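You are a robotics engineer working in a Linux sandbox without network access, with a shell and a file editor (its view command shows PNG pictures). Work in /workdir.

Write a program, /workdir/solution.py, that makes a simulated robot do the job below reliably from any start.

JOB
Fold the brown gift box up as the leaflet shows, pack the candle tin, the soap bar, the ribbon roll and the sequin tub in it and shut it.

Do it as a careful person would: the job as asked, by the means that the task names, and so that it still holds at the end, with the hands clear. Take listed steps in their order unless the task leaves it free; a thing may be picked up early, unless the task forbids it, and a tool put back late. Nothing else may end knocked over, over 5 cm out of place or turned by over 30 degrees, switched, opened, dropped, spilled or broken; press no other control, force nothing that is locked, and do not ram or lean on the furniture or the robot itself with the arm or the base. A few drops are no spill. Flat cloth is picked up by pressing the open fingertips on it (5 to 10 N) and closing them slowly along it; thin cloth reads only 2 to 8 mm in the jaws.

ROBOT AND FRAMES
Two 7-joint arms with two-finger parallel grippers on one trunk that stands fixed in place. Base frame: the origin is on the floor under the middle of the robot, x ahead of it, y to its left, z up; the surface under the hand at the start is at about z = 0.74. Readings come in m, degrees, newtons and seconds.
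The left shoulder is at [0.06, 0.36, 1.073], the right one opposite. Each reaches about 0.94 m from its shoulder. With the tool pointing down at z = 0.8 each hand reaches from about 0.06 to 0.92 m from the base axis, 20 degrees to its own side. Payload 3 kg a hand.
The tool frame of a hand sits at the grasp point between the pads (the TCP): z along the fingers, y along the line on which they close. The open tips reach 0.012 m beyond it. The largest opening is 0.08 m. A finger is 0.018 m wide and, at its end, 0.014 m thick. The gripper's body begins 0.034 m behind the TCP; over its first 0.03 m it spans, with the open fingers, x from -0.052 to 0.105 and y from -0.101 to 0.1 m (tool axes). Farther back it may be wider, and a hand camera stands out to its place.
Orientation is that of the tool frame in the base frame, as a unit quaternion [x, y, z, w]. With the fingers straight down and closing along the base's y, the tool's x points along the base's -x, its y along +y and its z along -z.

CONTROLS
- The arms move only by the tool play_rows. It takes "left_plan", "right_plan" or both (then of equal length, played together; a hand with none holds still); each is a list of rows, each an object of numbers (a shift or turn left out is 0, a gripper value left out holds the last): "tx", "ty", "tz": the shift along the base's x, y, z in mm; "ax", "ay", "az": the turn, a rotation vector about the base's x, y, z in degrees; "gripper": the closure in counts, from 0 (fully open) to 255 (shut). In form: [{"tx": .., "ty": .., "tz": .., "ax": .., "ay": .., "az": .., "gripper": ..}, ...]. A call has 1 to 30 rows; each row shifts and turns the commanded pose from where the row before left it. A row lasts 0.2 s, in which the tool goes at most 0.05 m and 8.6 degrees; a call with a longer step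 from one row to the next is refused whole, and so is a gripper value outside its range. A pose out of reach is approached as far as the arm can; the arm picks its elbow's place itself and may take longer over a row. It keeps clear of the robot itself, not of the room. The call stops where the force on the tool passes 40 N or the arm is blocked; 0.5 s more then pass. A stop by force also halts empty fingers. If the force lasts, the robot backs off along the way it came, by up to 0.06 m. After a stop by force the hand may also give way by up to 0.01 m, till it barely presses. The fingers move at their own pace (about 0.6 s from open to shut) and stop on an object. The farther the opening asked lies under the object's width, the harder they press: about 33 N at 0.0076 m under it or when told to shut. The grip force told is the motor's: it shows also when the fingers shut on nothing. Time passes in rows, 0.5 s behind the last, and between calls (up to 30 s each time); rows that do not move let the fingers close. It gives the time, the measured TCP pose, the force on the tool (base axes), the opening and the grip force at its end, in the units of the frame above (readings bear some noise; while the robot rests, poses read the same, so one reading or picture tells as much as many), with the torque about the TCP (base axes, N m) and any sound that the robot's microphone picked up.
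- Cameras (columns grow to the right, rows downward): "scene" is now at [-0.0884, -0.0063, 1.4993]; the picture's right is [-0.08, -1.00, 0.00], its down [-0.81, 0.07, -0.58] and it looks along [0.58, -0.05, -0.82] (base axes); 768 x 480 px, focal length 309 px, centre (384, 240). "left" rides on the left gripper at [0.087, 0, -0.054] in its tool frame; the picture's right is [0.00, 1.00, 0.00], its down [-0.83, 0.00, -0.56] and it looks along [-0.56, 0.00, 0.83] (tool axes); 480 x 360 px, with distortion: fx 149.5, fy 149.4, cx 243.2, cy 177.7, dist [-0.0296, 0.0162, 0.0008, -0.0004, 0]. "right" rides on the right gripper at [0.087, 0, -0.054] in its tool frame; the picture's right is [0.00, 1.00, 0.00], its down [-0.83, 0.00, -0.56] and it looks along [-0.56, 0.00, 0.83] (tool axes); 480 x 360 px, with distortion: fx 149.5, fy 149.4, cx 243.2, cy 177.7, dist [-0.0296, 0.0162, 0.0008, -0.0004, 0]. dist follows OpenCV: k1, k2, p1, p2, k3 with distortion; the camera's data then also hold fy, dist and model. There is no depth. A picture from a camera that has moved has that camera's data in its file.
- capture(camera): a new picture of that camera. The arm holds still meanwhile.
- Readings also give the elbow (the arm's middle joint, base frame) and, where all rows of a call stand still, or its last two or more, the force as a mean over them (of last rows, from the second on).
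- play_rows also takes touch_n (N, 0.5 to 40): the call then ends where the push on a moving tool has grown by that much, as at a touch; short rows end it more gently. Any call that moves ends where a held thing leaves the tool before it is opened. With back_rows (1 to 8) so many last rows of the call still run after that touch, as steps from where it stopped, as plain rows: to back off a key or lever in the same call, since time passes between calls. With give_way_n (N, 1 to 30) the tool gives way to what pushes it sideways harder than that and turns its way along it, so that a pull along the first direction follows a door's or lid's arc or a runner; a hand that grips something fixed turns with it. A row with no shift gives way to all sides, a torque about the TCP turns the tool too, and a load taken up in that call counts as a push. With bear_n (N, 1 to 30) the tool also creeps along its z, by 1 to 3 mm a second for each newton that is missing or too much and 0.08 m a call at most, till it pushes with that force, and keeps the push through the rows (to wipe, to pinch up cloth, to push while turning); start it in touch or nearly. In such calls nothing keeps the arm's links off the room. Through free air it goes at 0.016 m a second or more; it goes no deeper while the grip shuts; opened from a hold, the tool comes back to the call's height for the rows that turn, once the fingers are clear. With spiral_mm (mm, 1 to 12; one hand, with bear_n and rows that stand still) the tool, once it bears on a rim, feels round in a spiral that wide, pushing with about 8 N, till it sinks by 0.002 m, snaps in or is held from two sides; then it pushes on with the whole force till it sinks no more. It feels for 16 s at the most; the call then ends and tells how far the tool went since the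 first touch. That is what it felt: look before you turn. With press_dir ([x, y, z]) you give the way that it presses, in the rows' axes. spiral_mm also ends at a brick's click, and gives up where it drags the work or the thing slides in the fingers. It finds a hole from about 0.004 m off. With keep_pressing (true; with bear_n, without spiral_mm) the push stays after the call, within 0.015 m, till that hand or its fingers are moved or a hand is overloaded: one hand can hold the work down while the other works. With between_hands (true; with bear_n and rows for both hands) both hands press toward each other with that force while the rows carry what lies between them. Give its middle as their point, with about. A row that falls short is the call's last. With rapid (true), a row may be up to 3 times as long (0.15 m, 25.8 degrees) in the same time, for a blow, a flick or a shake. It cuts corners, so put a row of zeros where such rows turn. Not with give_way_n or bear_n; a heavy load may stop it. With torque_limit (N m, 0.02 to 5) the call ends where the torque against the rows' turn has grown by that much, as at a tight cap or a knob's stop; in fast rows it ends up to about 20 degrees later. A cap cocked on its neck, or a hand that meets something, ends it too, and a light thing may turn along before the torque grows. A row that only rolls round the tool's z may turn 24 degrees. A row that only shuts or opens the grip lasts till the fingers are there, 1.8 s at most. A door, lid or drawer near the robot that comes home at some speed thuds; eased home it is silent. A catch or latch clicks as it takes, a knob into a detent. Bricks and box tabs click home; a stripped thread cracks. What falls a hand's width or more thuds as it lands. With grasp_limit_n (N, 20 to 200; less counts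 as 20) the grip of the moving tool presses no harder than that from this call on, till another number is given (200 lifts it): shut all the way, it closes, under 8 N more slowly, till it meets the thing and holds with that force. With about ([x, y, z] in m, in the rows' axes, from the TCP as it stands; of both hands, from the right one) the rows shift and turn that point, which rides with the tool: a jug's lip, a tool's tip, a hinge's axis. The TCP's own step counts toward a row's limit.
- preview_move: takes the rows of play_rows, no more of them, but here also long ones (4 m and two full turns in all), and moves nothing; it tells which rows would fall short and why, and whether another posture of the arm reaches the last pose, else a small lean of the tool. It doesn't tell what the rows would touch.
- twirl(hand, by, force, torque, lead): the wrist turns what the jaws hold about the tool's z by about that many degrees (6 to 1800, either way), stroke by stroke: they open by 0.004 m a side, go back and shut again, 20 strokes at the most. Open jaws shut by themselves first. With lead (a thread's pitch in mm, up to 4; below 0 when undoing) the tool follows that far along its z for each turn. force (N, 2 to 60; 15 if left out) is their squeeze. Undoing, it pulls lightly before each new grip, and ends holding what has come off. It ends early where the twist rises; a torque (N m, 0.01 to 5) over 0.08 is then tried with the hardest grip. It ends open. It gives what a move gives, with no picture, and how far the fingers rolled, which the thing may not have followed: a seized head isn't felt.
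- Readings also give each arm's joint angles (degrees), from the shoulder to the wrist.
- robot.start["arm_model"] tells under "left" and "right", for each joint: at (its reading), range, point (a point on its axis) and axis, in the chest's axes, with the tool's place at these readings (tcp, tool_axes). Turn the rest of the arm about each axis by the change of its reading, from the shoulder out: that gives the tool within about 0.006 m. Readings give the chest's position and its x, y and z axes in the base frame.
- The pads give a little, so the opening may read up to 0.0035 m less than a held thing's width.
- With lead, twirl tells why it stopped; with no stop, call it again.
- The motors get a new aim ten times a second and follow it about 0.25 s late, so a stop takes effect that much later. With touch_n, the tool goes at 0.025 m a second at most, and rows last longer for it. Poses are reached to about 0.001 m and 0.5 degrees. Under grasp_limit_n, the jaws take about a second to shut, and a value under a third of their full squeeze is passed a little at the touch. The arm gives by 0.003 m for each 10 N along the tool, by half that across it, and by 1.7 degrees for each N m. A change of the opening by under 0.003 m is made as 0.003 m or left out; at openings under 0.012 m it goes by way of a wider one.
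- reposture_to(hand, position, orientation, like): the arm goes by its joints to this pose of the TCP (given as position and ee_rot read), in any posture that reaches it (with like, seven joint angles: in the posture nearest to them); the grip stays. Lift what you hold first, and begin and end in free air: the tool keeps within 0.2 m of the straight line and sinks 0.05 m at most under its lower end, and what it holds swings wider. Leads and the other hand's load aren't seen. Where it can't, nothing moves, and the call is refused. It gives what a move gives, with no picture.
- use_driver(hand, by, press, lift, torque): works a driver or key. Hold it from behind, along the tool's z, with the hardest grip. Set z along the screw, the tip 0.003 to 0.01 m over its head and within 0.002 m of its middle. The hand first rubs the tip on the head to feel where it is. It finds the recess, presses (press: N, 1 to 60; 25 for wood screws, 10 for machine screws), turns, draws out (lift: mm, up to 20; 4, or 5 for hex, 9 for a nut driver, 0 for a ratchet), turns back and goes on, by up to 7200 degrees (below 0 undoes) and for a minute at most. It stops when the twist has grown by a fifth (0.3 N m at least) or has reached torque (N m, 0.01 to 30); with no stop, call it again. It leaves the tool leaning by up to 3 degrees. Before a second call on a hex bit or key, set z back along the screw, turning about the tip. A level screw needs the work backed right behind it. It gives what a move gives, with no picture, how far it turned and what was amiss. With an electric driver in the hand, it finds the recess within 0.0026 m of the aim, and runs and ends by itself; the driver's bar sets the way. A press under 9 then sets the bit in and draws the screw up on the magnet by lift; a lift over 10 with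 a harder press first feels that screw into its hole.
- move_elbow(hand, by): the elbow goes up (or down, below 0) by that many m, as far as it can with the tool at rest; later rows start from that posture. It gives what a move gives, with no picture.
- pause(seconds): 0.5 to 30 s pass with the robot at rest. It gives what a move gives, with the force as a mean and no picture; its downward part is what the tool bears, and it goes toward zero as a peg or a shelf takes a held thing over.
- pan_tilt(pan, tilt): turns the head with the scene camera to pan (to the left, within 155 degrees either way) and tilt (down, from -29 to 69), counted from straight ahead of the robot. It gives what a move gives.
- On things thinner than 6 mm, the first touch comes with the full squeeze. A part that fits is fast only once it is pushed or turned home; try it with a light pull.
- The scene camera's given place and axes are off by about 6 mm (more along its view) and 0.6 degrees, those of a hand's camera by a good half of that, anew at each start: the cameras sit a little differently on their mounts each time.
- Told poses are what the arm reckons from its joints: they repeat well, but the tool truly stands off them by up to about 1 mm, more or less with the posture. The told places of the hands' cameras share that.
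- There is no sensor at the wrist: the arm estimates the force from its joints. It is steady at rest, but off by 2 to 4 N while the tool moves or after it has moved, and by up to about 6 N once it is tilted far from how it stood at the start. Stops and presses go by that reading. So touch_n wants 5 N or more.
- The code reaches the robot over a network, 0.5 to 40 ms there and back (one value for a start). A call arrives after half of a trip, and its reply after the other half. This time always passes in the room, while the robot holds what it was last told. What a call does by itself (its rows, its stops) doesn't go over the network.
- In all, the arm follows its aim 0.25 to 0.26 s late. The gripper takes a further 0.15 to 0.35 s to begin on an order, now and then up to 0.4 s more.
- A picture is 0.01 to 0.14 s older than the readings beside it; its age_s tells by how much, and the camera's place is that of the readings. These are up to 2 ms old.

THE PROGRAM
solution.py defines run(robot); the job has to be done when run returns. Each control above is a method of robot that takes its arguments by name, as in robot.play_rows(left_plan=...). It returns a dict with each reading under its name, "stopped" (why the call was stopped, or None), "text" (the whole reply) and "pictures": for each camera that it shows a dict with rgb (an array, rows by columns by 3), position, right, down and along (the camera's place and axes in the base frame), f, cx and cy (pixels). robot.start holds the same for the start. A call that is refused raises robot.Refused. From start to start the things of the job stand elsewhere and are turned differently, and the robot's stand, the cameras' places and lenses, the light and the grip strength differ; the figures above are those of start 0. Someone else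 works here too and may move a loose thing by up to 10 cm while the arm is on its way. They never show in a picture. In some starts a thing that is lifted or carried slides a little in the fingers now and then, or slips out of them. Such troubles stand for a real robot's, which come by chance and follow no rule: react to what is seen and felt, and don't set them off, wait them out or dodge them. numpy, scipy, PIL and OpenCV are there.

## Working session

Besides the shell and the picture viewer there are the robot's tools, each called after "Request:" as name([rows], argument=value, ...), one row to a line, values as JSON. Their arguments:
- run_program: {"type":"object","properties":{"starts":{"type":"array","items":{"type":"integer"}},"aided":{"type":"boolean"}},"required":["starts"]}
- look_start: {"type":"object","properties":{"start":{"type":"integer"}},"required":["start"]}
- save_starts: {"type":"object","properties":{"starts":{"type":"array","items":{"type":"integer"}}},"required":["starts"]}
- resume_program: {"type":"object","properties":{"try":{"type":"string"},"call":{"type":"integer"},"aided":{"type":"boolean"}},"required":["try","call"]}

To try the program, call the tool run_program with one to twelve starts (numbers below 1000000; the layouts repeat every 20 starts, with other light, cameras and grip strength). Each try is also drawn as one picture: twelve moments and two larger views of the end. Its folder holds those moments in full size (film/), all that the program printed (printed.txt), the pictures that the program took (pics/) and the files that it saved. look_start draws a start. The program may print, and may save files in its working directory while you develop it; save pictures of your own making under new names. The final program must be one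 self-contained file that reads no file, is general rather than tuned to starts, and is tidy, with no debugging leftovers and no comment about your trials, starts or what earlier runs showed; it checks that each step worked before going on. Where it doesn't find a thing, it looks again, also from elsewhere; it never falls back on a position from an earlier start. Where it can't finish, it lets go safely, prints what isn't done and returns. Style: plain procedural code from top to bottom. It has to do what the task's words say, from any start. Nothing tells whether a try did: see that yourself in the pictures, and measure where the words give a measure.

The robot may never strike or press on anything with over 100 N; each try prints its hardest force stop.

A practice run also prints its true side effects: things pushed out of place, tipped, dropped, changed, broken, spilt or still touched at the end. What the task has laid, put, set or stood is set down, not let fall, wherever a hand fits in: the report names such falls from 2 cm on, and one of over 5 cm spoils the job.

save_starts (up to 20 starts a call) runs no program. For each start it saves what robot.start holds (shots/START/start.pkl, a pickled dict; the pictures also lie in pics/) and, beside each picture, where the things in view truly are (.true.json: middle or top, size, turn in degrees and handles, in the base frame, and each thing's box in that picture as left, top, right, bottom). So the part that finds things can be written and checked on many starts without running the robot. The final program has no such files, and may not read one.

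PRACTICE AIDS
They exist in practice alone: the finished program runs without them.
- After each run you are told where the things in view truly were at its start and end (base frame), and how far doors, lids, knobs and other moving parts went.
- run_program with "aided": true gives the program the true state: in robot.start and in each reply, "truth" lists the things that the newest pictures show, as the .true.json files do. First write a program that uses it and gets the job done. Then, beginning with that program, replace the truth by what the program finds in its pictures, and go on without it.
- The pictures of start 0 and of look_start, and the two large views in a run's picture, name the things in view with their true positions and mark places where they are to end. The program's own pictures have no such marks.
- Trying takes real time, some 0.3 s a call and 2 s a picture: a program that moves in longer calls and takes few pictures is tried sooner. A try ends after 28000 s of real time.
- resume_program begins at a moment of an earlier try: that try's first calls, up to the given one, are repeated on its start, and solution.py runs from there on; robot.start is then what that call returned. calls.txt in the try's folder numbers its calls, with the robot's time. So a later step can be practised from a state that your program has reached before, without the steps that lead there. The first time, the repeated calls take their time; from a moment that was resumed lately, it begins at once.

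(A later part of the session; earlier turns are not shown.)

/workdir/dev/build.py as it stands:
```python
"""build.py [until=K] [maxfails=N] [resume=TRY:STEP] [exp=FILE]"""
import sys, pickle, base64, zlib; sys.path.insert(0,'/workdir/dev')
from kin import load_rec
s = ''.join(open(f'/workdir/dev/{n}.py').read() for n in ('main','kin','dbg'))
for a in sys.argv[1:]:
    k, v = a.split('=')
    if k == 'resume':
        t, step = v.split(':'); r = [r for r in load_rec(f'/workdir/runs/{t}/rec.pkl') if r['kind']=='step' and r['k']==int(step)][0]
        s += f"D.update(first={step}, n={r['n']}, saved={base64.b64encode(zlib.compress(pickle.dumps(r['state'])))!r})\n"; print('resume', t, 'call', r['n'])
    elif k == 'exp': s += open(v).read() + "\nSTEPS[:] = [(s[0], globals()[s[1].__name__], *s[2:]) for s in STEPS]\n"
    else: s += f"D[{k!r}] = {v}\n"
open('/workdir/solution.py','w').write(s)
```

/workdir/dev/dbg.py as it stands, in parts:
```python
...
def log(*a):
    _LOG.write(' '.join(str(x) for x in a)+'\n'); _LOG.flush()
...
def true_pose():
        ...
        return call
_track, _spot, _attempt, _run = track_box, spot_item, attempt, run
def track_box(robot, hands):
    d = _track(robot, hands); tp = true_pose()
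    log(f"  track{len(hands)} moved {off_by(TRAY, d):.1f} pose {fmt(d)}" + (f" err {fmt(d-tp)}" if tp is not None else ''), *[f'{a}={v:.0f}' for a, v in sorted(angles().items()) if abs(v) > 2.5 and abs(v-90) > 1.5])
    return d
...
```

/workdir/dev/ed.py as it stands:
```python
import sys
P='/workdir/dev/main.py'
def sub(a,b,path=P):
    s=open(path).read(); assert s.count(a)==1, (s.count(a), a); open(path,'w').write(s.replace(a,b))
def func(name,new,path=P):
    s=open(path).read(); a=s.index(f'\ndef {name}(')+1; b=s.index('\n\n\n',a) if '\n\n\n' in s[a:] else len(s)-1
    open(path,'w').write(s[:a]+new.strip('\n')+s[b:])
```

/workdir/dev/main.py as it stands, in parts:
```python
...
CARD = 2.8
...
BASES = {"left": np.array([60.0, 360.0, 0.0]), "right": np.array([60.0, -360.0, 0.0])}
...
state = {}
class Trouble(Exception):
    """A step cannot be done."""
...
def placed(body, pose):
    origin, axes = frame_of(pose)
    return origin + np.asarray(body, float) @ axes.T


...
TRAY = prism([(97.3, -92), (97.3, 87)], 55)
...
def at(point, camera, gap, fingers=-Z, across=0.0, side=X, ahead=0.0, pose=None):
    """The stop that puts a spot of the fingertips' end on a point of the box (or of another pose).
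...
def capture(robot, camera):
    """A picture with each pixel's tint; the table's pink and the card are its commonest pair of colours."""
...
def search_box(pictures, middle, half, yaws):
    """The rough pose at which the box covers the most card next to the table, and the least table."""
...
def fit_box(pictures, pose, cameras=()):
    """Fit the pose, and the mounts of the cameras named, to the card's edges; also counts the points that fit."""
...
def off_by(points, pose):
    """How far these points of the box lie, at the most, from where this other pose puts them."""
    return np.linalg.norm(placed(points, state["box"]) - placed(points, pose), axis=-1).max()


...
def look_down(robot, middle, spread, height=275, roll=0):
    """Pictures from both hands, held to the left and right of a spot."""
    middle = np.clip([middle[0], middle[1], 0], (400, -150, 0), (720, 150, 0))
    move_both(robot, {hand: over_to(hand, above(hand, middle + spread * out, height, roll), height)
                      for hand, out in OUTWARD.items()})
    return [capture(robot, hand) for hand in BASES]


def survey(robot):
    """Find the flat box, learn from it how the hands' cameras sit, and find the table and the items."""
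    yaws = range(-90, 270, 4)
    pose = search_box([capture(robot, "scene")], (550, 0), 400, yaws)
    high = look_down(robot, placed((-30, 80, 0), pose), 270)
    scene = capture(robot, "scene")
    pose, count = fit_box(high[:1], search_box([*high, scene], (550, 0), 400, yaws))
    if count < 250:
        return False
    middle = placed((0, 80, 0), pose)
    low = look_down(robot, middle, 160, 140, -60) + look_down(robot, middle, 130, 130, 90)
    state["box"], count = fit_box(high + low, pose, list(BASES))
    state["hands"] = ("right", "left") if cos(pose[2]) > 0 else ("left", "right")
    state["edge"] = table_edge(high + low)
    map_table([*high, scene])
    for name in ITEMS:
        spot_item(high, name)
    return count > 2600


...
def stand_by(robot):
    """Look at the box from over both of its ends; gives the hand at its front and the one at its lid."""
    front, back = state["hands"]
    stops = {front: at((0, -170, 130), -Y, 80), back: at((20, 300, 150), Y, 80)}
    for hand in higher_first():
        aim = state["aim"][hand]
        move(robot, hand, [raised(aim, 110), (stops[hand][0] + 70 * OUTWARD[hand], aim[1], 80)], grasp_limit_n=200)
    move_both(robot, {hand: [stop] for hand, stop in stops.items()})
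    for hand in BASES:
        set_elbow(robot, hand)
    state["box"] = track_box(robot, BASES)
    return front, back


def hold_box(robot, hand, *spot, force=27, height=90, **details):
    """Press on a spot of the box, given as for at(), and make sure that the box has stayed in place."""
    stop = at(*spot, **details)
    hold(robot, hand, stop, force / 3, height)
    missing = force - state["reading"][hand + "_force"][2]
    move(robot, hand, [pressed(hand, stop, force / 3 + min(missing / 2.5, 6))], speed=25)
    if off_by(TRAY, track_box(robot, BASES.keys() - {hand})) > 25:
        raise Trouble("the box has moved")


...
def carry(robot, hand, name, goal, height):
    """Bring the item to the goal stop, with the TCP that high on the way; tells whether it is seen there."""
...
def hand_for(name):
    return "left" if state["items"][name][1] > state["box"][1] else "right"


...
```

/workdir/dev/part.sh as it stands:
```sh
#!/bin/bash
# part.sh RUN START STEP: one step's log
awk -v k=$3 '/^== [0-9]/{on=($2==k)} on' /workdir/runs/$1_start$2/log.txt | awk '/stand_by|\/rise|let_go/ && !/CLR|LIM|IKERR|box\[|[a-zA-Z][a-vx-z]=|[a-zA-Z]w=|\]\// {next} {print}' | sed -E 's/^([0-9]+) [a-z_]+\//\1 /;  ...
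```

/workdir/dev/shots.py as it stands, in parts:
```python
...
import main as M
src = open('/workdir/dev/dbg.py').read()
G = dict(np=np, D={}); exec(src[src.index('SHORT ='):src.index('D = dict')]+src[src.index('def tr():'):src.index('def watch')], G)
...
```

Request:
run_program(starts=[23,31,33,35,36,38,39], aided=true)

```text
start 23: the program ran to its end; ended at 986 s after 579 calls; force stops 1, the hardest at 44 N; side effects: none; picture: runs/079_start23/film.png
truly, at the start (base frame, m): brown gift box middle [0.538, -0.103, 0.741], turned 10.0 degrees; candle tin middle [0.487, -0.379, 0.753], turned 166.0 degrees; brown gift box inside top [0.538, -0.102, 0.743], turned 10.0 degrees; soap bar middle [0.622, -0.403, 0.752], turned 83.0 degrees; ribbon roll middle [0.357, 0.384, 0.75], turned -165.0 degrees; sequin tub middle [0.349, 0.255, 0.752], turned 162.0 degrees; brown gift box right lid wing middle [0.61, 0.147, 0.741], turned to 0.0 degrees (shut 90.0, open 0.0); brown gift box right back ear middle [0.64, 0.033, 0.741], turned to 0.0 degrees (shut 90.0, open 0.0); brown gift box lid middle [0.499, 0.125, 0.741], turned to 0.0 degrees (shut 90.0, open 0.0); brown gift box lid flap middle [0.481, 0.232, 0.741], turned to 0.0 degrees (shut 90.0, open 0.0); gift box leaflet middle [0.805, -0.041, 0.873], turned -85.0 degrees; brown gift box back wall middle [0.518, 0.013, 0.741], turned to -0.0 degrees (shut 90.0, open 0.0); brown gift box inner wall middle [0.568, -0.278, 0.741], turned to -0.0 degrees (shut 90.0, open 0.0); brown gift box wall top middle [0.563, -0.249, 0.741], turned to -0.0 degrees (shut 90.0, open 0.0); brown gift box front wall middle [0.558, -0.22, 0.741], turned to -0.0 degrees (shut 90.0, open 0.0);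 brown gift box left front ear middle [0.437, -0.24, 0.741], turned to -0.0 degrees (shut 90.0, open 0.0)
truly, at the end (base frame, m): brown gift box middle [0.394, -0.009, 0.741], turned 1.0 degrees; brown gift box wall top middle [0.396, -0.097, 0.795], turned to 90.4 degrees (shut 90.0, open 0.0); brown gift box front wall middle [0.397, -0.1, 0.768], turned to 89.5 degrees (shut 90.0, open 0.0); brown gift box inner wall middle [0.396, -0.093, 0.768], turned to 88.9 degrees (shut 90.0, open 0.0); brown gift box lid flap middle [0.396, -0.089, 0.771], turned to 87.0 degrees (shut 90.0, open 0.0); brown gift box lid middle [0.394, -0.002, 0.794], turned to 92.8 degrees (shut 90.0, open 0.0); brown gift box left lid wing middle [0.302, -0.007, 0.773], turned to 90.0 degrees (shut 90.0, open 0.0); brown gift box left side middle [0.298, -0.011, 0.768], turned to 90.2 degrees (shut 90.0, open 0.0); brown gift box right side middle [0.491, -0.006, 0.768], turned to 90.0 degrees (shut 90.0, open 0.0); brown gift box back wall middle [0.392, 0.084, 0.768], turned to 87.7 degrees (shut 90.0, open 0.0); gift box leaflet middle [0.805, -0.041, 0.873], turned -85.0 degrees
truly, parts that move: brown gift box right lid wing turns from 90 (shut) to 0 (open) degrees: 0 at the start, 0 to 158.6 on the way, 90 at the end; brown gift box right back ear turns from 90 (shut) to 0 (open) degrees: 0 at the start, -68.3 to 159.5 on the way, 89.9 at the end; brown gift box lid turns from 90 (shut) to 0 (open) degrees: 0 at the start, -1.1 to 92.8 on the way, 92.8 at the end; brown gift box lid flap turns from 90 (shut) to 0 (open) degrees: 0 at the start, 0 to 134.6 on the way, 87 at the end; brown gift box back wall turns from 90 (shut) to 0 (open) degrees: -0 at the start, -0.2 to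 90.5 on the way, 87.7 at the end; brown gift box inner wall turns from 90 (shut) to 0 (open) degrees: -0 at the start, -0 to 109.2 on the way, 88.9 at the end; brown gift box wall top turns from 90 (shut) to 0 (open) degrees: -0 at the start, -0 to 97 on the way, 90.4 at the end; brown gift box front wall turns from 90 (shut) to 0 (open) degrees: -0 at the start, -0 to 89.9 on the way, 89.5 at the end
The box is folded, packed and shut.

start 31: the program ran to its end; ended at 959 s after 523 calls; force stops 0; side effects: none; picture: runs/079_start31/film.png
truly, at the start (base frame, m): brown gift box middle [0.521, -0.112, 0.741], turned 32.0 degrees; candle tin middle [0.46, -0.518, 0.753], turned 157.0 degrees; brown gift box inside top [0.52, -0.11, 0.743], turned 32.0 degrees; soap bar middle [0.676, -0.455, 0.752], turned 164.0 degrees; ribbon roll middle [0.44, 0.31, 0.75], turned -109.0 degrees; sequin tub middle [0.671, 0.215, 0.752], turned 10.0 degrees; brown gift box left front ear middle [0.479, -0.277, 0.741], turned to -0.0 degrees (shut 90.0, open 0.0); brown gift box inner wall middle [0.615, -0.262, 0.741], turned to -0.0 degrees (shut 90.0, open 0.0); brown gift box wall top middle [0.599, -0.237, 0.741], turned to -0.0 degrees (shut 90.0, open 0.0); brown gift box front wall middle [0.583, -0.212, 0.741], turned to -0.0 degrees (shut 90.0, open 0.0); brown gift box right back ear middle [0.563, 0.053, 0.741], turned to 0.0 degrees (shut 90.0, open 0.0); brown gift box right lid wing middle [0.492, 0.147, 0.741], turned to 0.0 degrees (shut 90.0, open 0.0); brown gift box left side middle [0.416, -0.177, 0.741], turned to 0.0 degrees (shut 90.0, open 0.0); brown gift box right side middle [0.625, -0.047, 0.741], turned to 0.0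 degrees (shut 90.0, open 0.0); brown gift box back wall middle [0.458, -0.011, 0.741], turned to -0.0 degrees (shut 90.0, open 0.0); brown gift box right front ear middle [0.687, -0.146, 0.741], turned to -0.0 degrees (shut 90.0, open 0.0)
truly, at the end (base frame, m): brown gift box wall top middle [0.451, -0.114, 0.795], turned to 90.3 degrees (shut 90.0, open 0.0); brown gift box front wall middle [0.451, -0.117, 0.768], turned to 89.5 degrees (shut 90.0, open 0.0); brown gift box inner wall middle [0.45, -0.11, 0.768], turned to 88.9 degrees (shut 90.0, open 0.0); brown gift box lid flap middle [0.45, -0.106, 0.771], turned to 86.8 degrees (shut 90.0, open 0.0); brown gift box lid middle [0.447, -0.018, 0.794], turned to 92.9 degrees (shut 90.0, open 0.0); brown gift box left lid wing middle [0.355, -0.025, 0.773], turned to 89.5 degrees (shut 90.0, open 0.0); brown gift box right side middle [0.544, -0.022, 0.768], turned to 90.7 degrees (shut 90.0, open 0.0); brown gift box left side middle [0.351, -0.029, 0.768], turned to 90.2 degrees (shut 90.0, open 0.0); brown gift box back wall middle [0.444, 0.067, 0.768], turned to 87.6 degrees (shut 90.0, open 0.0); gift box leaflet middle [0.879, -0.179, 0.873], turned -103.0 degrees
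truly, parts that move: brown gift box left front ear turns from 90 (shut) to 0 (open) degrees: -0 at the start, -68.6 to 157.4 on the way, 89.6 at the end; brown gift box inner wall turns from 90 (shut) to 0 (open) degrees: -0 at the start, -0 to 100.3 on the way, 88.9 at the end; brown gift box wall top turns from 90 (shut) to 0 (open) degrees: -0 at the start, -0 to 97.5 on the way, 90.3 at the end; brown gift box front wall turns from 90 (shut) to 0 (open) degrees: -0 at the start, -0 to 89.8 on the way, 89.5 at the end; brown gift box right back ear turns from 90 (shut) to 0 (open) degrees: 0 at the start, -69.2 to 159.1 on the way, 89.5 at the end; brown gift box right lid wing turns from 90 (shut) to 0 (open) degrees: 0 at the start, 0 to 160.7 on the way, 90 at the end; brown gift box left side turns from 90 (shut) to 0 (open) degrees: 0 at the start, 0 to 157.9 on the way, 90.2 at the end; brown gift box right side turns from 90 (shut) to 0 (open) degrees: 0 at the start, 0 to 158.1 on the way, 90.7 at the end
The box is folded, packed and shut.

start 33: the program ran to its end; ended at 991 s after 557 calls; force stops 1, the hardest at 40 N; side effects: none; picture: runs/079_start33/film.png
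truly, at the start (base frame, m): brown gift box middle [0.539, -0.041, 0.741], turned -16.0 degrees; candle tin middle [0.602, -0.44, 0.753], turned -171.0 degrees; brown gift box inside top [0.54, -0.039, 0.743], turned -16.0 degrees; soap bar middle [0.711, -0.321, 0.752], turned -165.0 degrees; ribbon roll middle [0.621, 0.365, 0.75], turned -38.0 degrees; sequin tub middle [0.488, 0.364, 0.752], turned -28.0 degrees; brown gift box inner wall middle [0.491, -0.211, 0.741], turned to -0.0 degrees (shut 90.0, open 0.0); brown gift box lid middle [0.602, 0.182, 0.741], turned to 0.0 degrees (shut 90.0, open 0.0); brown gift box wall top middle [0.499, -0.183, 0.741], turned to -0.0 degrees (shut 90.0, open 0.0); brown gift box front wall middle [0.507, -0.154, 0.741], turned to -0.0 degrees (shut 90.0, open 0.0); brown gift box lid flap middle [0.631, 0.287, 0.741], turned to 0.0 degrees (shut 90.0, open 0.0); brown gift box left lid wing middle [0.494, 0.216, 0.741], turned to 0.0 degrees (shut 90.0, open 0.0); brown gift box back wall middle [0.571, 0.073, 0.741], turned to -0.0 degrees (shut 90.0, open 0.0); brown gift box right lid wing middle [0.711, 0.155, 0.741], turned to 0.0 degrees (shut 90.0, open 0.0); brown gift box left front ear middle [0.389, -0.12, 0.741], turned to -0.0 degrees (shut 90.0, open 0.0); brown gift box right front ear middle [0.626, -0.187, 0.741], turned to -0.0 degrees (shut 90.0, open 0.0)
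truly, at the end (base frame, m): brown gift box wall top middle [0.492, -0.125, 0.795], turned to 90.1 degrees (shut 90.0, open 0.0); brown gift box front wall middle [0.492, -0.128, 0.768], turned to 89.5 degrees (shut 90.0, open 0.0); brown gift box inner wall middle [0.492, -0.121, 0.768], turned to 89.1 degrees (shut 90.0, open 0.0); brown gift box lid middle [0.491, -0.029, 0.792], turned to 93.7 degrees (shut 90.0, open 0.0); brown gift box right side middle [0.588, -0.035, 0.768], turned to 90.2 degrees (shut 90.0, open 0.0); brown gift box left side middle [0.395, -0.037, 0.768], turned to 90.9 degrees (shut 90.0, open 0.0); brown gift box back wall middle [0.49, 0.056, 0.768], turned to 87.7 degrees (shut 90.0, open 0.0); gift box leaflet middle [0.872, -0.045, 0.873], turned -91.0 degrees
truly, parts that move: brown gift box inner wall turns from 90 (shut) to 0 (open) degrees: -0 at the start, -0 to 109.4 on the way, 89.1 at the end; brown gift box lid turns from 90 (shut) to 0 (open) degrees: 0 at the start, -1.1 to 93.7 on the way, 93.7 at the end; brown gift box wall top turns from 90 (shut) to 0 (open) degrees: -0 at the start, -0 to 97.5 on the way, 90.1 at the end; brown gift box front wall turns from 90 (shut) to 0 (open) degrees: -0 at the start, -0 to 89.9 on the way, 89.5 at the end; brown gift box lid flap turns from 90 (shut) to 0 (open) degrees: 0 at the start, 0 to 136 on the way, 86.1 at the end; brown gift box left lid wing turns from 90 (shut) to 0 (open) degrees: 0 at the start, 0 to 159.6 on the way, 90 at the end; brown gift box back wall turns from 90 (shut) to 0 (open) degrees: -0 at the start, -0.2 to 90.5 on the way, 87.7 at the end; brown gift box right lid wing turns from 90 (shut) to 0 (open) degrees: 0 at the start, 0 to 159.4 on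 the way, 90 at the end
The box is folded, packed and shut.

start 35: the program ran to its end; ended at 1013 s after 561 calls; force stops 0; side effects: none; picture: runs/079_start35/film.png
truly, at the start (base frame, m): brown gift box middle [0.592, 0.023, 0.741], turned 28.0 degrees; candle tin middle [0.535, -0.355, 0.753], turned 95.0 degrees; brown gift box inside top [0.591, 0.024, 0.743], turned 28.0 degrees; soap bar middle [0.479, -0.461, 0.752], turned -60.0 degrees; ribbon roll middle [0.491, 0.47, 0.75], turned 45.0 degrees; sequin tub middle [0.61, 0.449, 0.752], turned 40.0 degrees; brown gift box right lid wing middle [0.583, 0.283, 0.741], turned to 0.0 degrees (shut 90.0, open 0.0); brown gift box right back ear middle [0.646, 0.184, 0.741], turned to 0.0 degrees (shut 90.0, open 0.0); brown gift box lid middle [0.485, 0.228, 0.741], turned to 0.0 degrees (shut 90.0, open 0.0); brown gift box lid flap middle [0.434, 0.324, 0.741], turned to 0.0 degrees (shut 90.0, open 0.0); brown gift box back wall middle [0.537, 0.128, 0.741], turned to -0.0 degrees (shut 90.0, open 0.0); brown gift box left front ear middle [0.537, -0.138, 0.741], turned to -0.0 degrees (shut 90.0, open 0.0); brown gift box inner wall middle [0.674, -0.134, 0.741], turned to -0.0 degrees (shut 90.0, open 0.0); brown gift box wall top middle [0.661, -0.108, 0.741], turned to -0.0 degrees (shut 90.0, open 0.0); brown gift box front wall middle [0.647, -0.082, 0.741], turned to -0.0 degrees (shut 90.0, open 0.0); brown gift box right side middle [0.701, 0.08, 0.741], turned to 0.0 degrees (shut 90.0, open 0.0)
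truly, at the end (base frame, m): brown gift box wall top middle [0.448, -0.111, 0.795], turned to 89.0 degrees (shut 90.0, open 0.0); brown gift box front wall middle [0.449, -0.114, 0.768], turned to 89.5 degrees (shut 90.0, open 0.0); brown gift box inner wall middle [0.448, -0.107, 0.769], turned to 90.2 degrees (shut 90.0, open 0.0); brown gift box lid flap middle [0.448, -0.103, 0.771], turned to 86.9 degrees (shut 90.0, open 0.0); brown gift box lid middle [0.446, -0.015, 0.794], turned to 92.9 degrees (shut 90.0, open 0.0); brown gift box left lid wing middle [0.354, -0.021, 0.773], turned to 90.1 degrees (shut 90.0, open 0.0); brown gift box right side middle [0.542, -0.02, 0.768], turned to 90.1 degrees (shut 90.0, open 0.0); brown gift box left side middle [0.35, -0.025, 0.768], turned to 90.3 degrees (shut 90.0, open 0.0); brown gift box back wall middle [0.443, 0.07, 0.768], turned to 87.6 degrees (shut 90.0, open 0.0)
truly, parts that move: brown gift box right lid wing turns from 90 (shut) to 0 (open) degrees: 0 at the start, 0 to 161.9 on the way, 89.6 at the end; brown gift box right back ear turns from 90 (shut) to 0 (open) degrees: 0 at the start, -68.3 to 158.1 on the way, 89.5 at the end; brown gift box lid turns from 90 (shut) to 0 (open) degrees: 0 at the start, -1.1 to 92.9 on the way, 92.9 at the end; brown gift box lid flap turns from 90 (shut) to 0 (open) degrees: 0 at the start, 0 to 134 on the way, 86.9 at the end; brown gift box back wall turns from 90 (shut) to 0 (open) degrees: -0 at the start, -0.2 to 90.5 on the way, 87.6 at the end; brown gift box left front ear turns from 90 (shut) to 0 (open) degrees: -0 at the start, -69 to 156.8 on the way, 89.6 at the end; brown gift box inner wall turns from 90 (shut) to 0 (open) degrees: -0 at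 the start, -0 to 109.4 on the way, 90.2 at the end; brown gift box wall top turns from 90 (shut) to 0 (open) degrees: -0 at the start, -0 to 97.3 on the way, 89 at the end
The box is folded, packed and shut.

start 36: the program ran to its end; ended at 975 s after 553 calls; force stops 1, the hardest at 40 N; side effects: none; picture: runs/079_start36/film.png
truly, at the start (base frame, m): brown gift box middle [0.43, 0.018, 0.741], turned -8.0 degrees; candle tin middle [0.398, -0.3, 0.753], turned 26.0 degrees; brown gift box inside top [0.43, 0.02, 0.743], turned -8.0 degrees; soap bar middle [0.557, -0.332, 0.752], turned -33.0 degrees; ribbon roll middle [0.389, 0.457, 0.75], turned 162.0 degrees; sequin tub middle [0.675, 0.334, 0.752], turned 119.0 degrees; brown gift box right lid wing middle [0.573, 0.236, 0.741], turned to 0.0 degrees (shut 90.0, open 0.0); brown gift box lid flap middle [0.475, 0.355, 0.741], turned to 0.0 degrees (shut 90.0, open 0.0); brown gift box lid middle [0.46, 0.247, 0.741], turned to 0.0 degrees (shut 90.0, open 0.0); brown gift box right front ear middle [0.536, -0.115, 0.741], turned to -0.0 degrees (shut 90.0, open 0.0); brown gift box inner wall middle [0.406, -0.158, 0.741], turned to -0.0 degrees (shut 90.0, open 0.0); brown gift box wall top middle [0.41, -0.129, 0.741], turned to -0.0 degrees (shut 90.0, open 0.0); brown gift box front wall middle [0.414, -0.099, 0.741], turned to -0.0 degrees (shut 90.0, open 0.0); brown gift box right back ear middle [0.567, 0.118, 0.741], turned to 0.0 degrees (shut 90.0, open 0.0); brown gift box back wall middle [0.445, 0.135, 0.741], turned to -0.0 degrees (shut 90.0, open 0.0); brown gift box left lid wing middle [0.349, 0.266, 0.741], turned to 0.0 degrees (shut 90.0, open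 0.0)
truly, at the end (base frame, m): brown gift box wall top middle [0.35, -0.095, 0.795], turned to 88.6 degrees (shut 90.0, open 0.0); brown gift box front wall middle [0.35, -0.098, 0.768], turned to 89.5 degrees (shut 90.0, open 0.0); brown gift box inner wall middle [0.35, -0.091, 0.769], turned to 90.6 degrees (shut 90.0, open 0.0); brown gift box lid middle [0.35, 0.001, 0.793], turned to 93.5 degrees (shut 90.0, open 0.0); brown gift box right side middle [0.447, -0.007, 0.768], turned to 90.0 degrees (shut 90.0, open 0.0); brown gift box left lid wing middle [0.258, -0.002, 0.772], turned to 90.1 degrees (shut 90.0, open 0.0); brown gift box left side middle [0.254, -0.006, 0.768], turned to 91.3 degrees (shut 90.0, open 0.0); brown gift box back wall middle [0.351, 0.086, 0.768], turned to 87.7 degrees (shut 90.0, open 0.0); gift box leaflet middle [0.793, -0.103, 0.873], turned -90.0 degrees
truly, parts that move: brown gift box right lid wing turns from 90 (shut) to 0 (open) degrees: 0 at the start, 0 to 160.1 on the way, 89.8 at the end; brown gift box lid flap turns from 90 (shut) to 0 (open) degrees: 0 at the start, 0 to 135.3 on the way, 86.3 at the end; brown gift box lid turns from 90 (shut) to 0 (open) degrees: 0 at the start, -0.9 to 93.5 on the way, 93.5 at the end; brown gift box right front ear turns from 90 (shut) to 0 (open) degrees: -0 at the start, -69.6 to 157.5 on the way, 89.6 at the end; brown gift box inner wall turns from 90 (shut) to 0 (open) degrees: -0 at the start, -0 to 109.4 on the way, 90.6 at the end; brown gift box wall top turns from 90 (shut) to 0 (open) degrees: -0 at the start, -0 to 97.3 on the way, 88.6 at the end; brown gift box front wall turns from 90 (shut) to 0 (open) degrees: -0 at the start, -0 to 90.1 on the way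, 89.5 at the end; brown gift box right back ear turns from 90 (shut) to 0 (open) degrees: 0 at the start, -69.6 to 158.5 on the way, 89.5 at the end
The box is folded, packed and shut.

start 38: the program ran to its end; ended at 964 s after 544 calls; force stops 0; side effects: none; picture: runs/079_start38/film.png
truly, at the start (base frame, m): brown gift box middle [0.538, -0.035, 0.741], turned 20.0 degrees; candle tin middle [0.772, -0.462, 0.753], turned 0.0 degrees; brown gift box inside top [0.537, -0.034, 0.743], turned 20.0 degrees; soap bar middle [0.738, -0.354, 0.752], turned 68.0 degrees; ribbon roll middle [0.465, 0.41, 0.75], turned -40.0 degrees; sequin tub middle [0.57, 0.419, 0.752], turned 123.0 degrees; brown gift box inner wall middle [0.598, -0.202, 0.741], turned to -0.0 degrees (shut 90.0, open 0.0); brown gift box wall top middle [0.588, -0.175, 0.741], turned to -0.0 degrees (shut 90.0, open 0.0); brown gift box right lid wing middle [0.564, 0.224, 0.741], turned to 0.0 degrees (shut 90.0, open 0.0); brown gift box right back ear middle [0.614, 0.117, 0.741], turned to 0.0 degrees (shut 90.0, open 0.0); brown gift box lid middle [0.46, 0.182, 0.741], turned to -0.0 degrees (shut 90.0, open 0.0); brown gift box front wall middle [0.578, -0.146, 0.741], turned to -0.0 degrees (shut 90.0, open 0.0); brown gift box back wall middle [0.498, 0.076, 0.741], turned to -0.0 degrees (shut 90.0, open 0.0); brown gift box left front ear middle [0.462, -0.187, 0.741], turned to -0.0 degrees (shut 90.0, open 0.0); brown gift box lid flap middle [0.423, 0.284, 0.741], turned to 0.0 degrees (shut 90.0, open 0.0); brown gift box right front ear middle [0.693, -0.104, 0.741], turned to -0.0 degrees (shut 90.0, open 0.0)
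truly, at the end (base frame, m): brown gift box middle [0.493, -0.036, 0.741], turned 2.0 degrees; brown gift box wall top middle [0.496, -0.124, 0.795], turned to 89.9 degrees (shut 90.0, open 0.0); brown gift box front wall middle [0.496, -0.128, 0.768], turned to 89.5 degrees (shut 90.0, open 0.0); brown gift box inner wall middle [0.496, -0.12, 0.768], turned to 89.3 degrees (shut 90.0, open 0.0); brown gift box lid flap middle [0.495, -0.116, 0.77], turned to 86.5 degrees (shut 90.0, open 0.0); brown gift box lid middle [0.493, -0.029, 0.793], turned to 93.2 degrees (shut 90.0, open 0.0); brown gift box right side middle [0.589, -0.033, 0.768], turned to 90.0 degrees (shut 90.0, open 0.0); brown gift box left lid wing middle [0.401, -0.035, 0.772], turned to 90.0 degrees (shut 90.0, open 0.0); brown gift box left side middle [0.396, -0.039, 0.768], turned to 90.1 degrees (shut 90.0, open 0.0); brown gift box back wall middle [0.49, 0.057, 0.768], turned to 87.7 degrees (shut 90.0, open 0.0); gift box leaflet middle [0.894, -0.013, 0.873], turned -95.0 degrees
truly, parts that move: brown gift box inner wall turns from 90 (shut) to 0 (open) degrees: -0 at the start, -0 to 108.5 on the way, 89.3 at the end; brown gift box wall top turns from 90 (shut) to 0 (open) degrees: -0 at the start, -0 to 97.2 on the way, 89.9 at the end; brown gift box right lid wing turns from 90 (shut) to 0 (open) degrees: 0 at the start, 0 to 159.6 on the way, 89.8 at the end; brown gift box right back ear turns from 90 (shut) to 0 (open) degrees: 0 at the start, -68 to 158.9 on the way, 89.5 at the end; brown gift box lid turns from 90 (shut) to 0 (open) degrees: -0 at the start, -1.1 to 93.2 on the way, 93.2 at the end; brown gift box front wall turns from 90 (shut) to 0 (open) degrees: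 -0 at the start, -0 to 89.9 on the way, 89.5 at the end; brown gift box back wall turns from 90 (shut) to 0 (open) degrees: -0 at the start, -0.3 to 90.5 on the way, 87.7 at the end; brown gift box left front ear turns from 90 (shut) to 0 (open) degrees: -0 at the start, -68.1 to 157.9 on the way, 89.6 at the end
The box is folded, packed and shut.

start 39: the program ran to its end; ended at 983 s after 554 calls; force stops 0; side effects: none; picture: runs/079_start39/film.png
truly, at the start (base frame, m): brown gift box middle [0.618, -0.026, 0.741], turned -28.0 degrees; candle tin middle [0.463, -0.405, 0.753], turned 126.0 degrees; brown gift box inside top [0.618, -0.024, 0.743], turned -28.0 degrees; soap bar middle [0.581, -0.332, 0.752], turned 134.0 degrees; ribbon roll middle [0.462, 0.328, 0.75], turned -126.0 degrees; sequin tub middle [0.709, 0.371, 0.752], turned -111.0 degrees; brown gift box right front ear middle [0.672, -0.187, 0.741], turned to -0.0 degrees (shut 90.0, open 0.0); brown gift box inner wall middle [0.535, -0.183, 0.741], turned to -0.0 degrees (shut 90.0, open 0.0); brown gift box left lid wing middle [0.627, 0.234, 0.741], turned to 0.0 degrees (shut 90.0, open 0.0); brown gift box left back ear middle [0.563, 0.135, 0.741], turned to 0.0 degrees (shut 90.0, open 0.0); brown gift box wall top middle [0.549, -0.157, 0.741], turned to -0.0 degrees (shut 90.0, open 0.0); brown gift box lid middle [0.725, 0.179, 0.741], turned to 0.0 degrees (shut 90.0, open 0.0); brown gift box back wall middle [0.673, 0.079, 0.741], turned to -0.0 degrees (shut 90.0, open 0.0); brown gift box front wall middle [0.563, -0.131, 0.741], turned to -0.0 degrees (shut 90.0, open 0.0); brown gift box left side middle [0.509, 0.031, 0.741], turned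 to 0.0 degrees (shut 90.0, open 0.0); brown gift box lid flap middle [0.775, 0.275, 0.741], turned to 0.0 degrees (shut 90.0, open 0.0)
truly, at the end (base frame, m): brown gift box wall top middle [0.489, -0.124, 0.795], turned to 89.0 degrees (shut 90.0, open 0.0); brown gift box front wall middle [0.489, -0.127, 0.768], turned to 89.5 degrees (shut 90.0, open 0.0); brown gift box inner wall middle [0.489, -0.12, 0.769], turned to 90.3 degrees (shut 90.0, open 0.0); brown gift box lid flap middle [0.489, -0.115, 0.77], turned to 86.6 degrees (shut 90.0, open 0.0); brown gift box lid middle [0.49, -0.028, 0.793], turned to 93.2 degrees (shut 90.0, open 0.0); brown gift box right side middle [0.587, -0.036, 0.768], turned to 90.1 degrees (shut 90.0, open 0.0); brown gift box left lid wing middle [0.399, -0.03, 0.772], turned to 90.8 degrees (shut 90.0, open 0.0); brown gift box left side middle [0.394, -0.034, 0.768], turned to 90.5 degrees (shut 90.0, open 0.0); brown gift box back wall middle [0.491, 0.058, 0.768], turned to 87.7 degrees (shut 90.0, open 0.0); gift box leaflet middle [0.922, -0.088, 0.873], turned -99.0 degrees
truly, parts that move: brown gift box right front ear turns from 90 (shut) to 0 (open) degrees: -0 at the start, -67 to 157 on the way, 89.6 at the end; brown gift box inner wall turns from 90 (shut) to 0 (open) degrees: -0 at the start, -0 to 109.3 on the way, 90.3 at the end; brown gift box left lid wing turns from 90 (shut) to 0 (open) degrees: 0 at the start, 0 to 157.9 on the way, 90.8 at the end; brown gift box left back ear turns from 90 (shut) to 0 (open) degrees: 0 at the start, -68 to 159.1 on the way, 89.5 at the end; brown gift box wall top turns from 90 (shut) to 0 (open) degrees: -0 at the start, -0 to 97.4 on the way, 89 at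 the end; brown gift box lid turns from 90 (shut) to 0 (open) degrees: 0 at the start, -1.1 to 93.2 on the way, 93.2 at the end; brown gift box back wall turns from 90 (shut) to 0 (open) degrees: -0 at the start, -0.7 to 90.5 on the way, 87.7 at the end; brown gift box front wall turns from 90 (shut) to 0 (open) degrees: -0 at the start, -0 to 90.3 on the way, 89.5 at the end
The box is folded, packed and shut.
```

```bash
cd /workdir && dev/brief.sh | cut -c1-200
```

```text
## 079_start23
== 3 put_aside ribbon roll
   == FAILED
== 9 roll_front_wall
   209 lift_edge t=383 r [0.9 -238.9 14.5] F[-1.1 -0.0 1.5] w=55.4 (hold F[-0.5 1.0 -0.3]) box[-0.5 6.1 0.3] | r[22 19 -4 159 -8 2 27]
   !! ['stopped in row 3 (left hand): the force on the tool passed its limit at 44 N (the readings are from after the stop); the commanded pose is now
   == TROUBLE a hand met something
   track2 moved 17.8 pose [401.3 14.3 0.5] err [0.7 -1.2 0.3] Lfe=87 Rfe=87
   track2 moved 14.7 pose [403.0 0.7 -0.0] err [-0.3 -1.2 0.1] Lfe=87 Rfe=87
== 19 shut_lid
   track1 moved 7.1 pose [396.4 -11.0 0.8] err [1.8 -6.1 -0.3] flap=78
== end {top: 90.4, fw: 89.5, in: 88.9, flap: 87.0, Rfe: 89.6, Lfe: 89.6, lid: 92.8, Rw: 90.0, Lw: 90.0, Rs: 90.0, Ls: 90.2, bw: 87.7} shares 1.00 0.00 0.00 CLR {'12': (1, '5.7', '6.4')}
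## 079_start31
== end {top: 90.3, fw: 89.5, in: 88.9, flap: 86.8, Rfe: 89.6, Lfe: 89.6, lid: 92.9, Rw: 90.0, Lw: 89.5, Rs: 90.7, Ls: 90.2, bw: 87.6} shares 1.00 0.00 0.00 CLR {'12': (3, '5.7', '6.4')}
## 079_start33
== 8 fold_front_ears
   197 set_jaws t=370 r [62.5 -91.4 49.0] F[0.0 -0.6 1.7] w=2.2 (hold F[-1.0 -0.1 0.2]) Rfe=90 box[0.3 -2.2 -0.1] | r[19 30 6 125 -7 26 31]
   !! ['stopped in row 1 (left hand): the force on the tool passed its limit at 40 N (the readings are from after the stop); the commanded pose is now
== 16 pack soap bar
   spot soap bar False
== end {top: 90.1, fw: 89.5, in: 89.1, flap: 86.1, Rfe: 89.6, Lfe: 89.6, lid: 93.7, Rw: 90.0, Rs: 90.2, Lw: 90.0, Ls: 90.9, bw: 87.7} shares 1.00 0.00 0.00 CLR {}
## 079_start35
== end {top: 89.0, fw: 89.5, in: 90.2, flap: 86.9, Rfe: 89.6, Lfe: 89.6, lid: 92.9, Rw: 89.6, Lw: 90.1, Rs: 90.1, Ls: 90.3, bw: 87.6} shares 1.00 0.00 0.00 CLR {'12': (3, '5.7', '6.4')}
## 079_start36
== 17 pack ribbon roll
   476 set_down t=861 l [33.6 37.6 23.2] F[-1.6 -0.7 0.7] w=40.6 ribb[33.1 38.4 13.0]/0 | l[44 25 1 142 0 13 -46]
   !! ['stopped in row 1 (left hand): the force on the tool passed its limit at 40 N (the readings are from after the stop); the commanded pose is now
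== end {top: 88.6, fw: 89.5, in: 90.6, flap: 86.3, Rfe: 89.6, Lfe: 89.6, lid: 93.5, Rw: 89.8, Rs: 90.0, Lw: 90.1, Ls: 91.3, bw: 87.7} shares 1.00 0.00 0.00 CLR {'12': (5, '5.7', '6.4')}
## 079_start38
== 0 survey
   spot candle tin False
== end {top: 89.9, fw: 89.5, in: 89.3, flap: 86.5, Rfe: 89.6, Lfe: 89.6, lid: 93.2, Rw: 89.8, Rs: 90.0, Lw: 90.0, Ls: 90.1, bw: 87.7} shares 1.00 0.00 0.00 CLR {}
## 079_start39
== 0 survey
   spot candle tin False
   spot ribbon roll False
== 19 shut_lid
   track2 moved 7.7 pose [490.6 -35.5 -1.1] err [0.4 -0.4 -0.5] flap=87 lid=93
== end {top: 89.0, fw: 89.5, in: 90.3, flap: 86.6, Rfe: 89.6, Lfe: 89.6, lid: 93.2, Rw: 90.1, Rs: 90.1, Lw: 90.8, Ls: 90.5, bw: 87.7} shares 1.00 0.00 0.00 CLR {}
```

```bash
cd /workdir && dev/part.sh 079 23 3 | head -16; dev/part.sh 079 23 9 | head -22;  dev/part.sh 079 33 16 | head -14
```

```text
== 3 put_aside ribbon roll
12 grip l [-96.1 510.8 87.9] F[-0.0 0.5 0.5] w=79.9 box[0.4 -0.2 -0.1] LIM 5 l4
  spot ribbon roll True [357.8 382.4 131.8] err [0.8 -1.6]
14 grip l [-93.0 509.6 44.7] F[0.4 0.6 0.7] w=62.0 LIM 5 l4
  spot ribbon roll True [356.2 381.8 68.3] err [-0.8 -2.2]
16 grip l [-95.1 509.6 20.7] F[-0.2 2.6 0.2] w=62.0 LIM 5 l4
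17 set_jaws l [-95.0 509.6 20.7] F[-0.3 2.2 -0.5] w=40.3 LIM 6 l4
18 carry l [-70.2 635.3 56.5] F[-0.3 0.8 0.3] w=30.4 ribb[-76.6 601.2 10.0]/0 LIM 5 l4
  !! ['stopped in row 8 (left hand): the held thing left the tool; the commanded pose is now the measured one']
21 rise l [-70.7 635.5 130.0] F[-0.5 1.2 -0.4] w=9.9 LIM 7 l4 SWING 22 l
== FAILED
24 set_jaws l [-70.7 635.3 130.1] F[1.2 2.0 -0.3] w=50.2 LIM 6 l4
25 rise l [-70.7 635.3 130.1] F[1.0 1.9 -0.2] w=50.2 LIM 6 l4
== 3 put_aside ribbon roll
== 9 roll_front_wall
  track2 moved 1.5 pose [401.1 -2.3 -0.1] err [-0.3 -1.1 0.1] Lfe=87 Rfe=88
200 hold l [-55.8 103.6 23.2] F[-0.7 0.5 0.5] w=79.9
201 hold l [-56.1 104.6 14.5] F[0.6 0.6 18.1] w=79.9
202 hold_box l [-56.1 104.6 14.4] F[1.4 -0.7 28.7] w=79.9
  track1 moved 1.6 pose [400.5 -1.1 -0.0] err [-0.8 0.1 0.1] Lbe=-38 Lfe=87 Rfe=88
204 lift_edge r [0.8 -253.2 19.1] F[-0.9 -2.6 0.2] w=55.4
205 lift_edge r [0.4 -253.2 13.2] F[-3.9 -3.8 11.6] w=55.1
206 lift_edge r [0.2 -243.1 13.4] F[-2.0 -9.8 7.7] w=54.1
207 lift_edge r [0.4 -240.8 13.4] F[-4.0 -15.0 7.6] w=52.8
208 lift_edge r [0.1 -240.1 13.5] F[-4.1 -21.0 6.8] w=51.5
209 lift_edge r [0.9 -238.9 14.5] F[-1.1 -0.0 1.5] w=55.4 (hold F[-0.5 1.0 -0.3]) box[-0.5 6.1 0.3]
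  !! ['stopped in row 3 (left hand): the force on the tool passed its limit at 44 N 
== TROUBLE a hand met something
212 set_jaws r [1.0 -238.8 14.5] F[0.7 -2.0 0.1] w=79.5 box[-0.5 17.9 0.4]
== 9 roll_front_wall
215 stand_by l [19.7 371.5 162.2] F[-1.5 0.5 -0.3] w=79.9 LIM 8 l4
  track2 moved 17.8 pose [401.3 14.3 0.5] err [0.7 -1.2 0.3] Lfe=87 Rfe=87
221 hold r [1.1 32.1 22.9] F[-0.1 -2.0 2.3] w=0.0
222 hold r [0.5 32.0 15.2] F[-0.5 -1.1 11.7] w=0.0
223 hold l [0.3 300.2 23.4] F[-0.4 0.4 -0.5] w=0.0 LIM 8 l4
224 hold l [-0.4 300.4 14.7] F[-0.9 1.5 7.8] w=0.0
== 16 pack soap bar
  track2 moved 0.4 pose [492.2 -29.8 0.5] err [0.4 0.3 -0.2] flap=79
440 grip r [215.1 -360.3 87.7] F[0.7 -1.0 1.4] w=79.5
  spot soap bar True [709.8 -388.9 90.1] err [-0.2 -0.9 0.1]
442 grip r [214.7 -360.4 43.8] F[0.1 -0.5 0.4] w=62.5 soap[289.9 -345.5 12.0]/0
  spot soap bar False
444 look_down l [7.3 329.1 287.1] F[-0.3 1.2 -0.6] w=79.9 r [3.0 -270.1 286.7] F[1.6 -1.1 -1.1] w=79.5 soap[299.0 -344.6 12.0]/0
  spot soap bar True [795.1 -372.1 93.9] err [1.1 -0.1 4.9]
447 grip r [299.6 -344.8 87.0] F[0.1 0.1 1.7] w=79.5
  spot soap bar True [795.2 -373.1 89.4] err [1.2 -1.1 0.4]
449 grip r [300.0 -345.2 43.8] F[0.2 -1.1 0.9] w=62.5
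  spot soap bar True [794.8 -373.2 89.1] err [0.8 -1.2 0.1]
451 grip r [298.9 -344.9 20.4] F[0.8 0.2 2.5] w=62.5
452 set_jaws r [298.8 -345.1 20.2] F[0.9 -0.1 2.5] w=43.7
```

View /workdir/runs/079_start36/film.png

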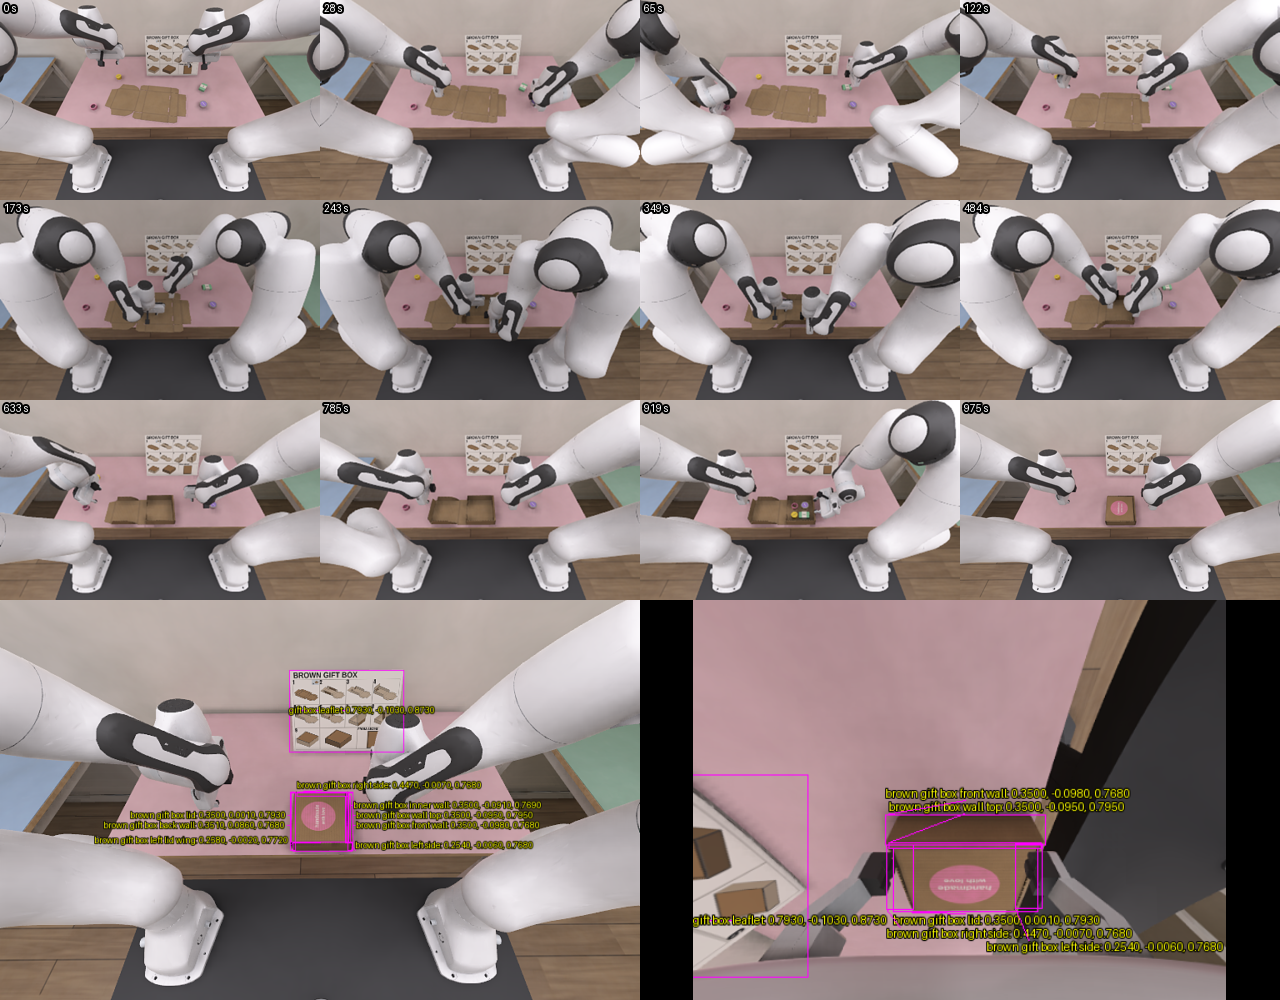

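```bash
cd /workdir && ls /tmp/*.png *.png dev/*.png 2>/dev/null | head -30; ls runs/002*/pics runs/003*/pics | head -30
```

```text
/tmp/a.png
/tmp/c.png
/tmp/e.png
/tmp/m.png
/tmp/o.png
/tmp/v.png
runs/002_start0/pics:
000_left.json
000_left.png
000_right.json
000_right.png
000_scene.json
000_scene.png
003_right.json
003_right.png
006_right.json
006_right.png
008_right.json
008_right.png
010_right.json
010_right.png
012_right.json
012_right.png
015_right.json
015_right.png
017_right.json
017_right.png
019_right.json
019_right.png
022_scene.json
022_scene.png
024_right.json
024_right.png
026_right.json
026_right.png
028_right.json
```

```bash
cd /workdir && python3 -c "
from PIL import Image; import numpy as np
ims=[Image.open(f'runs/002_start0/pics/{n}_right.png').convert('RGB').resize((240,180)) for n in '003 006 008 010 012 015 017 019 024 026'.split()]
a=[np.array(i) for i in ims]; Image.fromarray(np.vstack([np.hstack(a[:5]),np.hstack(a[5:])])).save('/tmp/e.png')"
```

```text
(no output)
```

View /tmp/e.png

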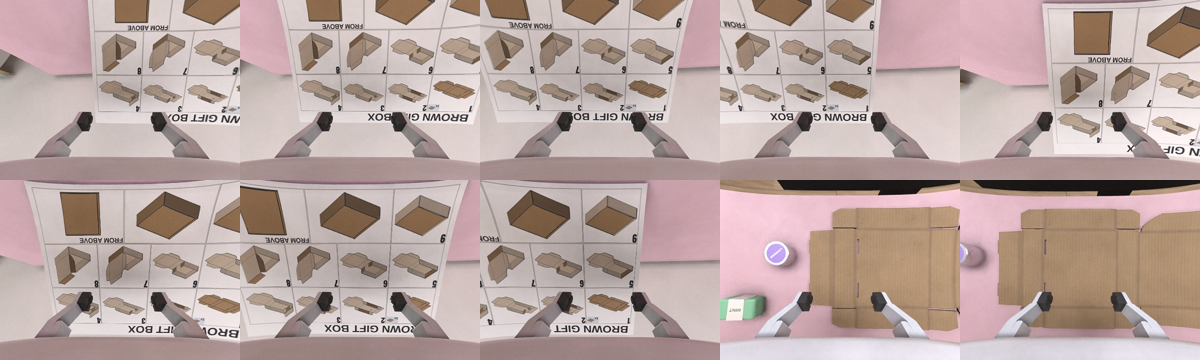

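```bash
cd /workdir && dev/py - <<'E'
from ed import *
func('track_box','''
def track_box(pictures):
    """The box's pose, found anew near where it was, or None."""
    old = state["box"]
    near, near_count = fit_box(pictures, old)
    far, far_count = fit_box(pictures, search_box(pictures, old, 120, old[2] + np.arange(-30, 31, 3)))
    if max(near_count, far_count) < 100:
        return None
    return far if far_count > 1.4 * near_count else near
''')
sub('''    state["box"] = track_box(robot, BASES)
    return front, back
''','''    pose = track_box([capture(robot, hand) for hand in BASES])
    if pose is None:
        pose = track_box(look_down(robot, state["box"], 270 - 30 * state["tries"]))
    if pose is None:
        raise Trouble("the box is not to be seen")
    state["box"] = pose
    return front, back
''')
sub('''    if off_by(TRAY, track_box(robot, BASES.keys() - {hand})) > 25:
''','''    pose = track_box([capture(robot, other) for other in BASES if other != hand])
    if pose is not None and off_by(TRAY, pose) > 25:
''')
sub("placed((-30, 80, 0), pose), 270)","placed((-30, 80, 0), pose), 270 - 30 * state[\"tries\"])")
sub('''def track_box(robot, hands):
    d = _track(robot, hands); tp = true_pose()
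''','''def track_box(hands):
    d = _track(hands); tp = true_pose()
    if d is None: log(f'  spot box{len(hands)} False'); return d
''','/workdir/dev/dbg.py')
E
cat > /tmp/e.py <<'E'
_pack = pack
def pack(robot, name):
    if state['tries'] == 0:
        front, _ = stand_by(robot); hand = hand_for(name)
        slot = {'candle tin': (10, -52), 'soap bar': (-38, -10), 'ribbon roll': (35, 230), 'sequin tub': (-45, 118)}[name]
        carry(robot, hand, name, at((*slot, CARD + 8.3), -Y if hand == front else Y, 0), 92 if hand == front else 125)
    return _pack(robot, name)
E
python3 dev/build.py maxfails=4 resume=079_start31:15 exp=/tmp/e.py until=18
```

```text
resume 079_start31 call 378
```

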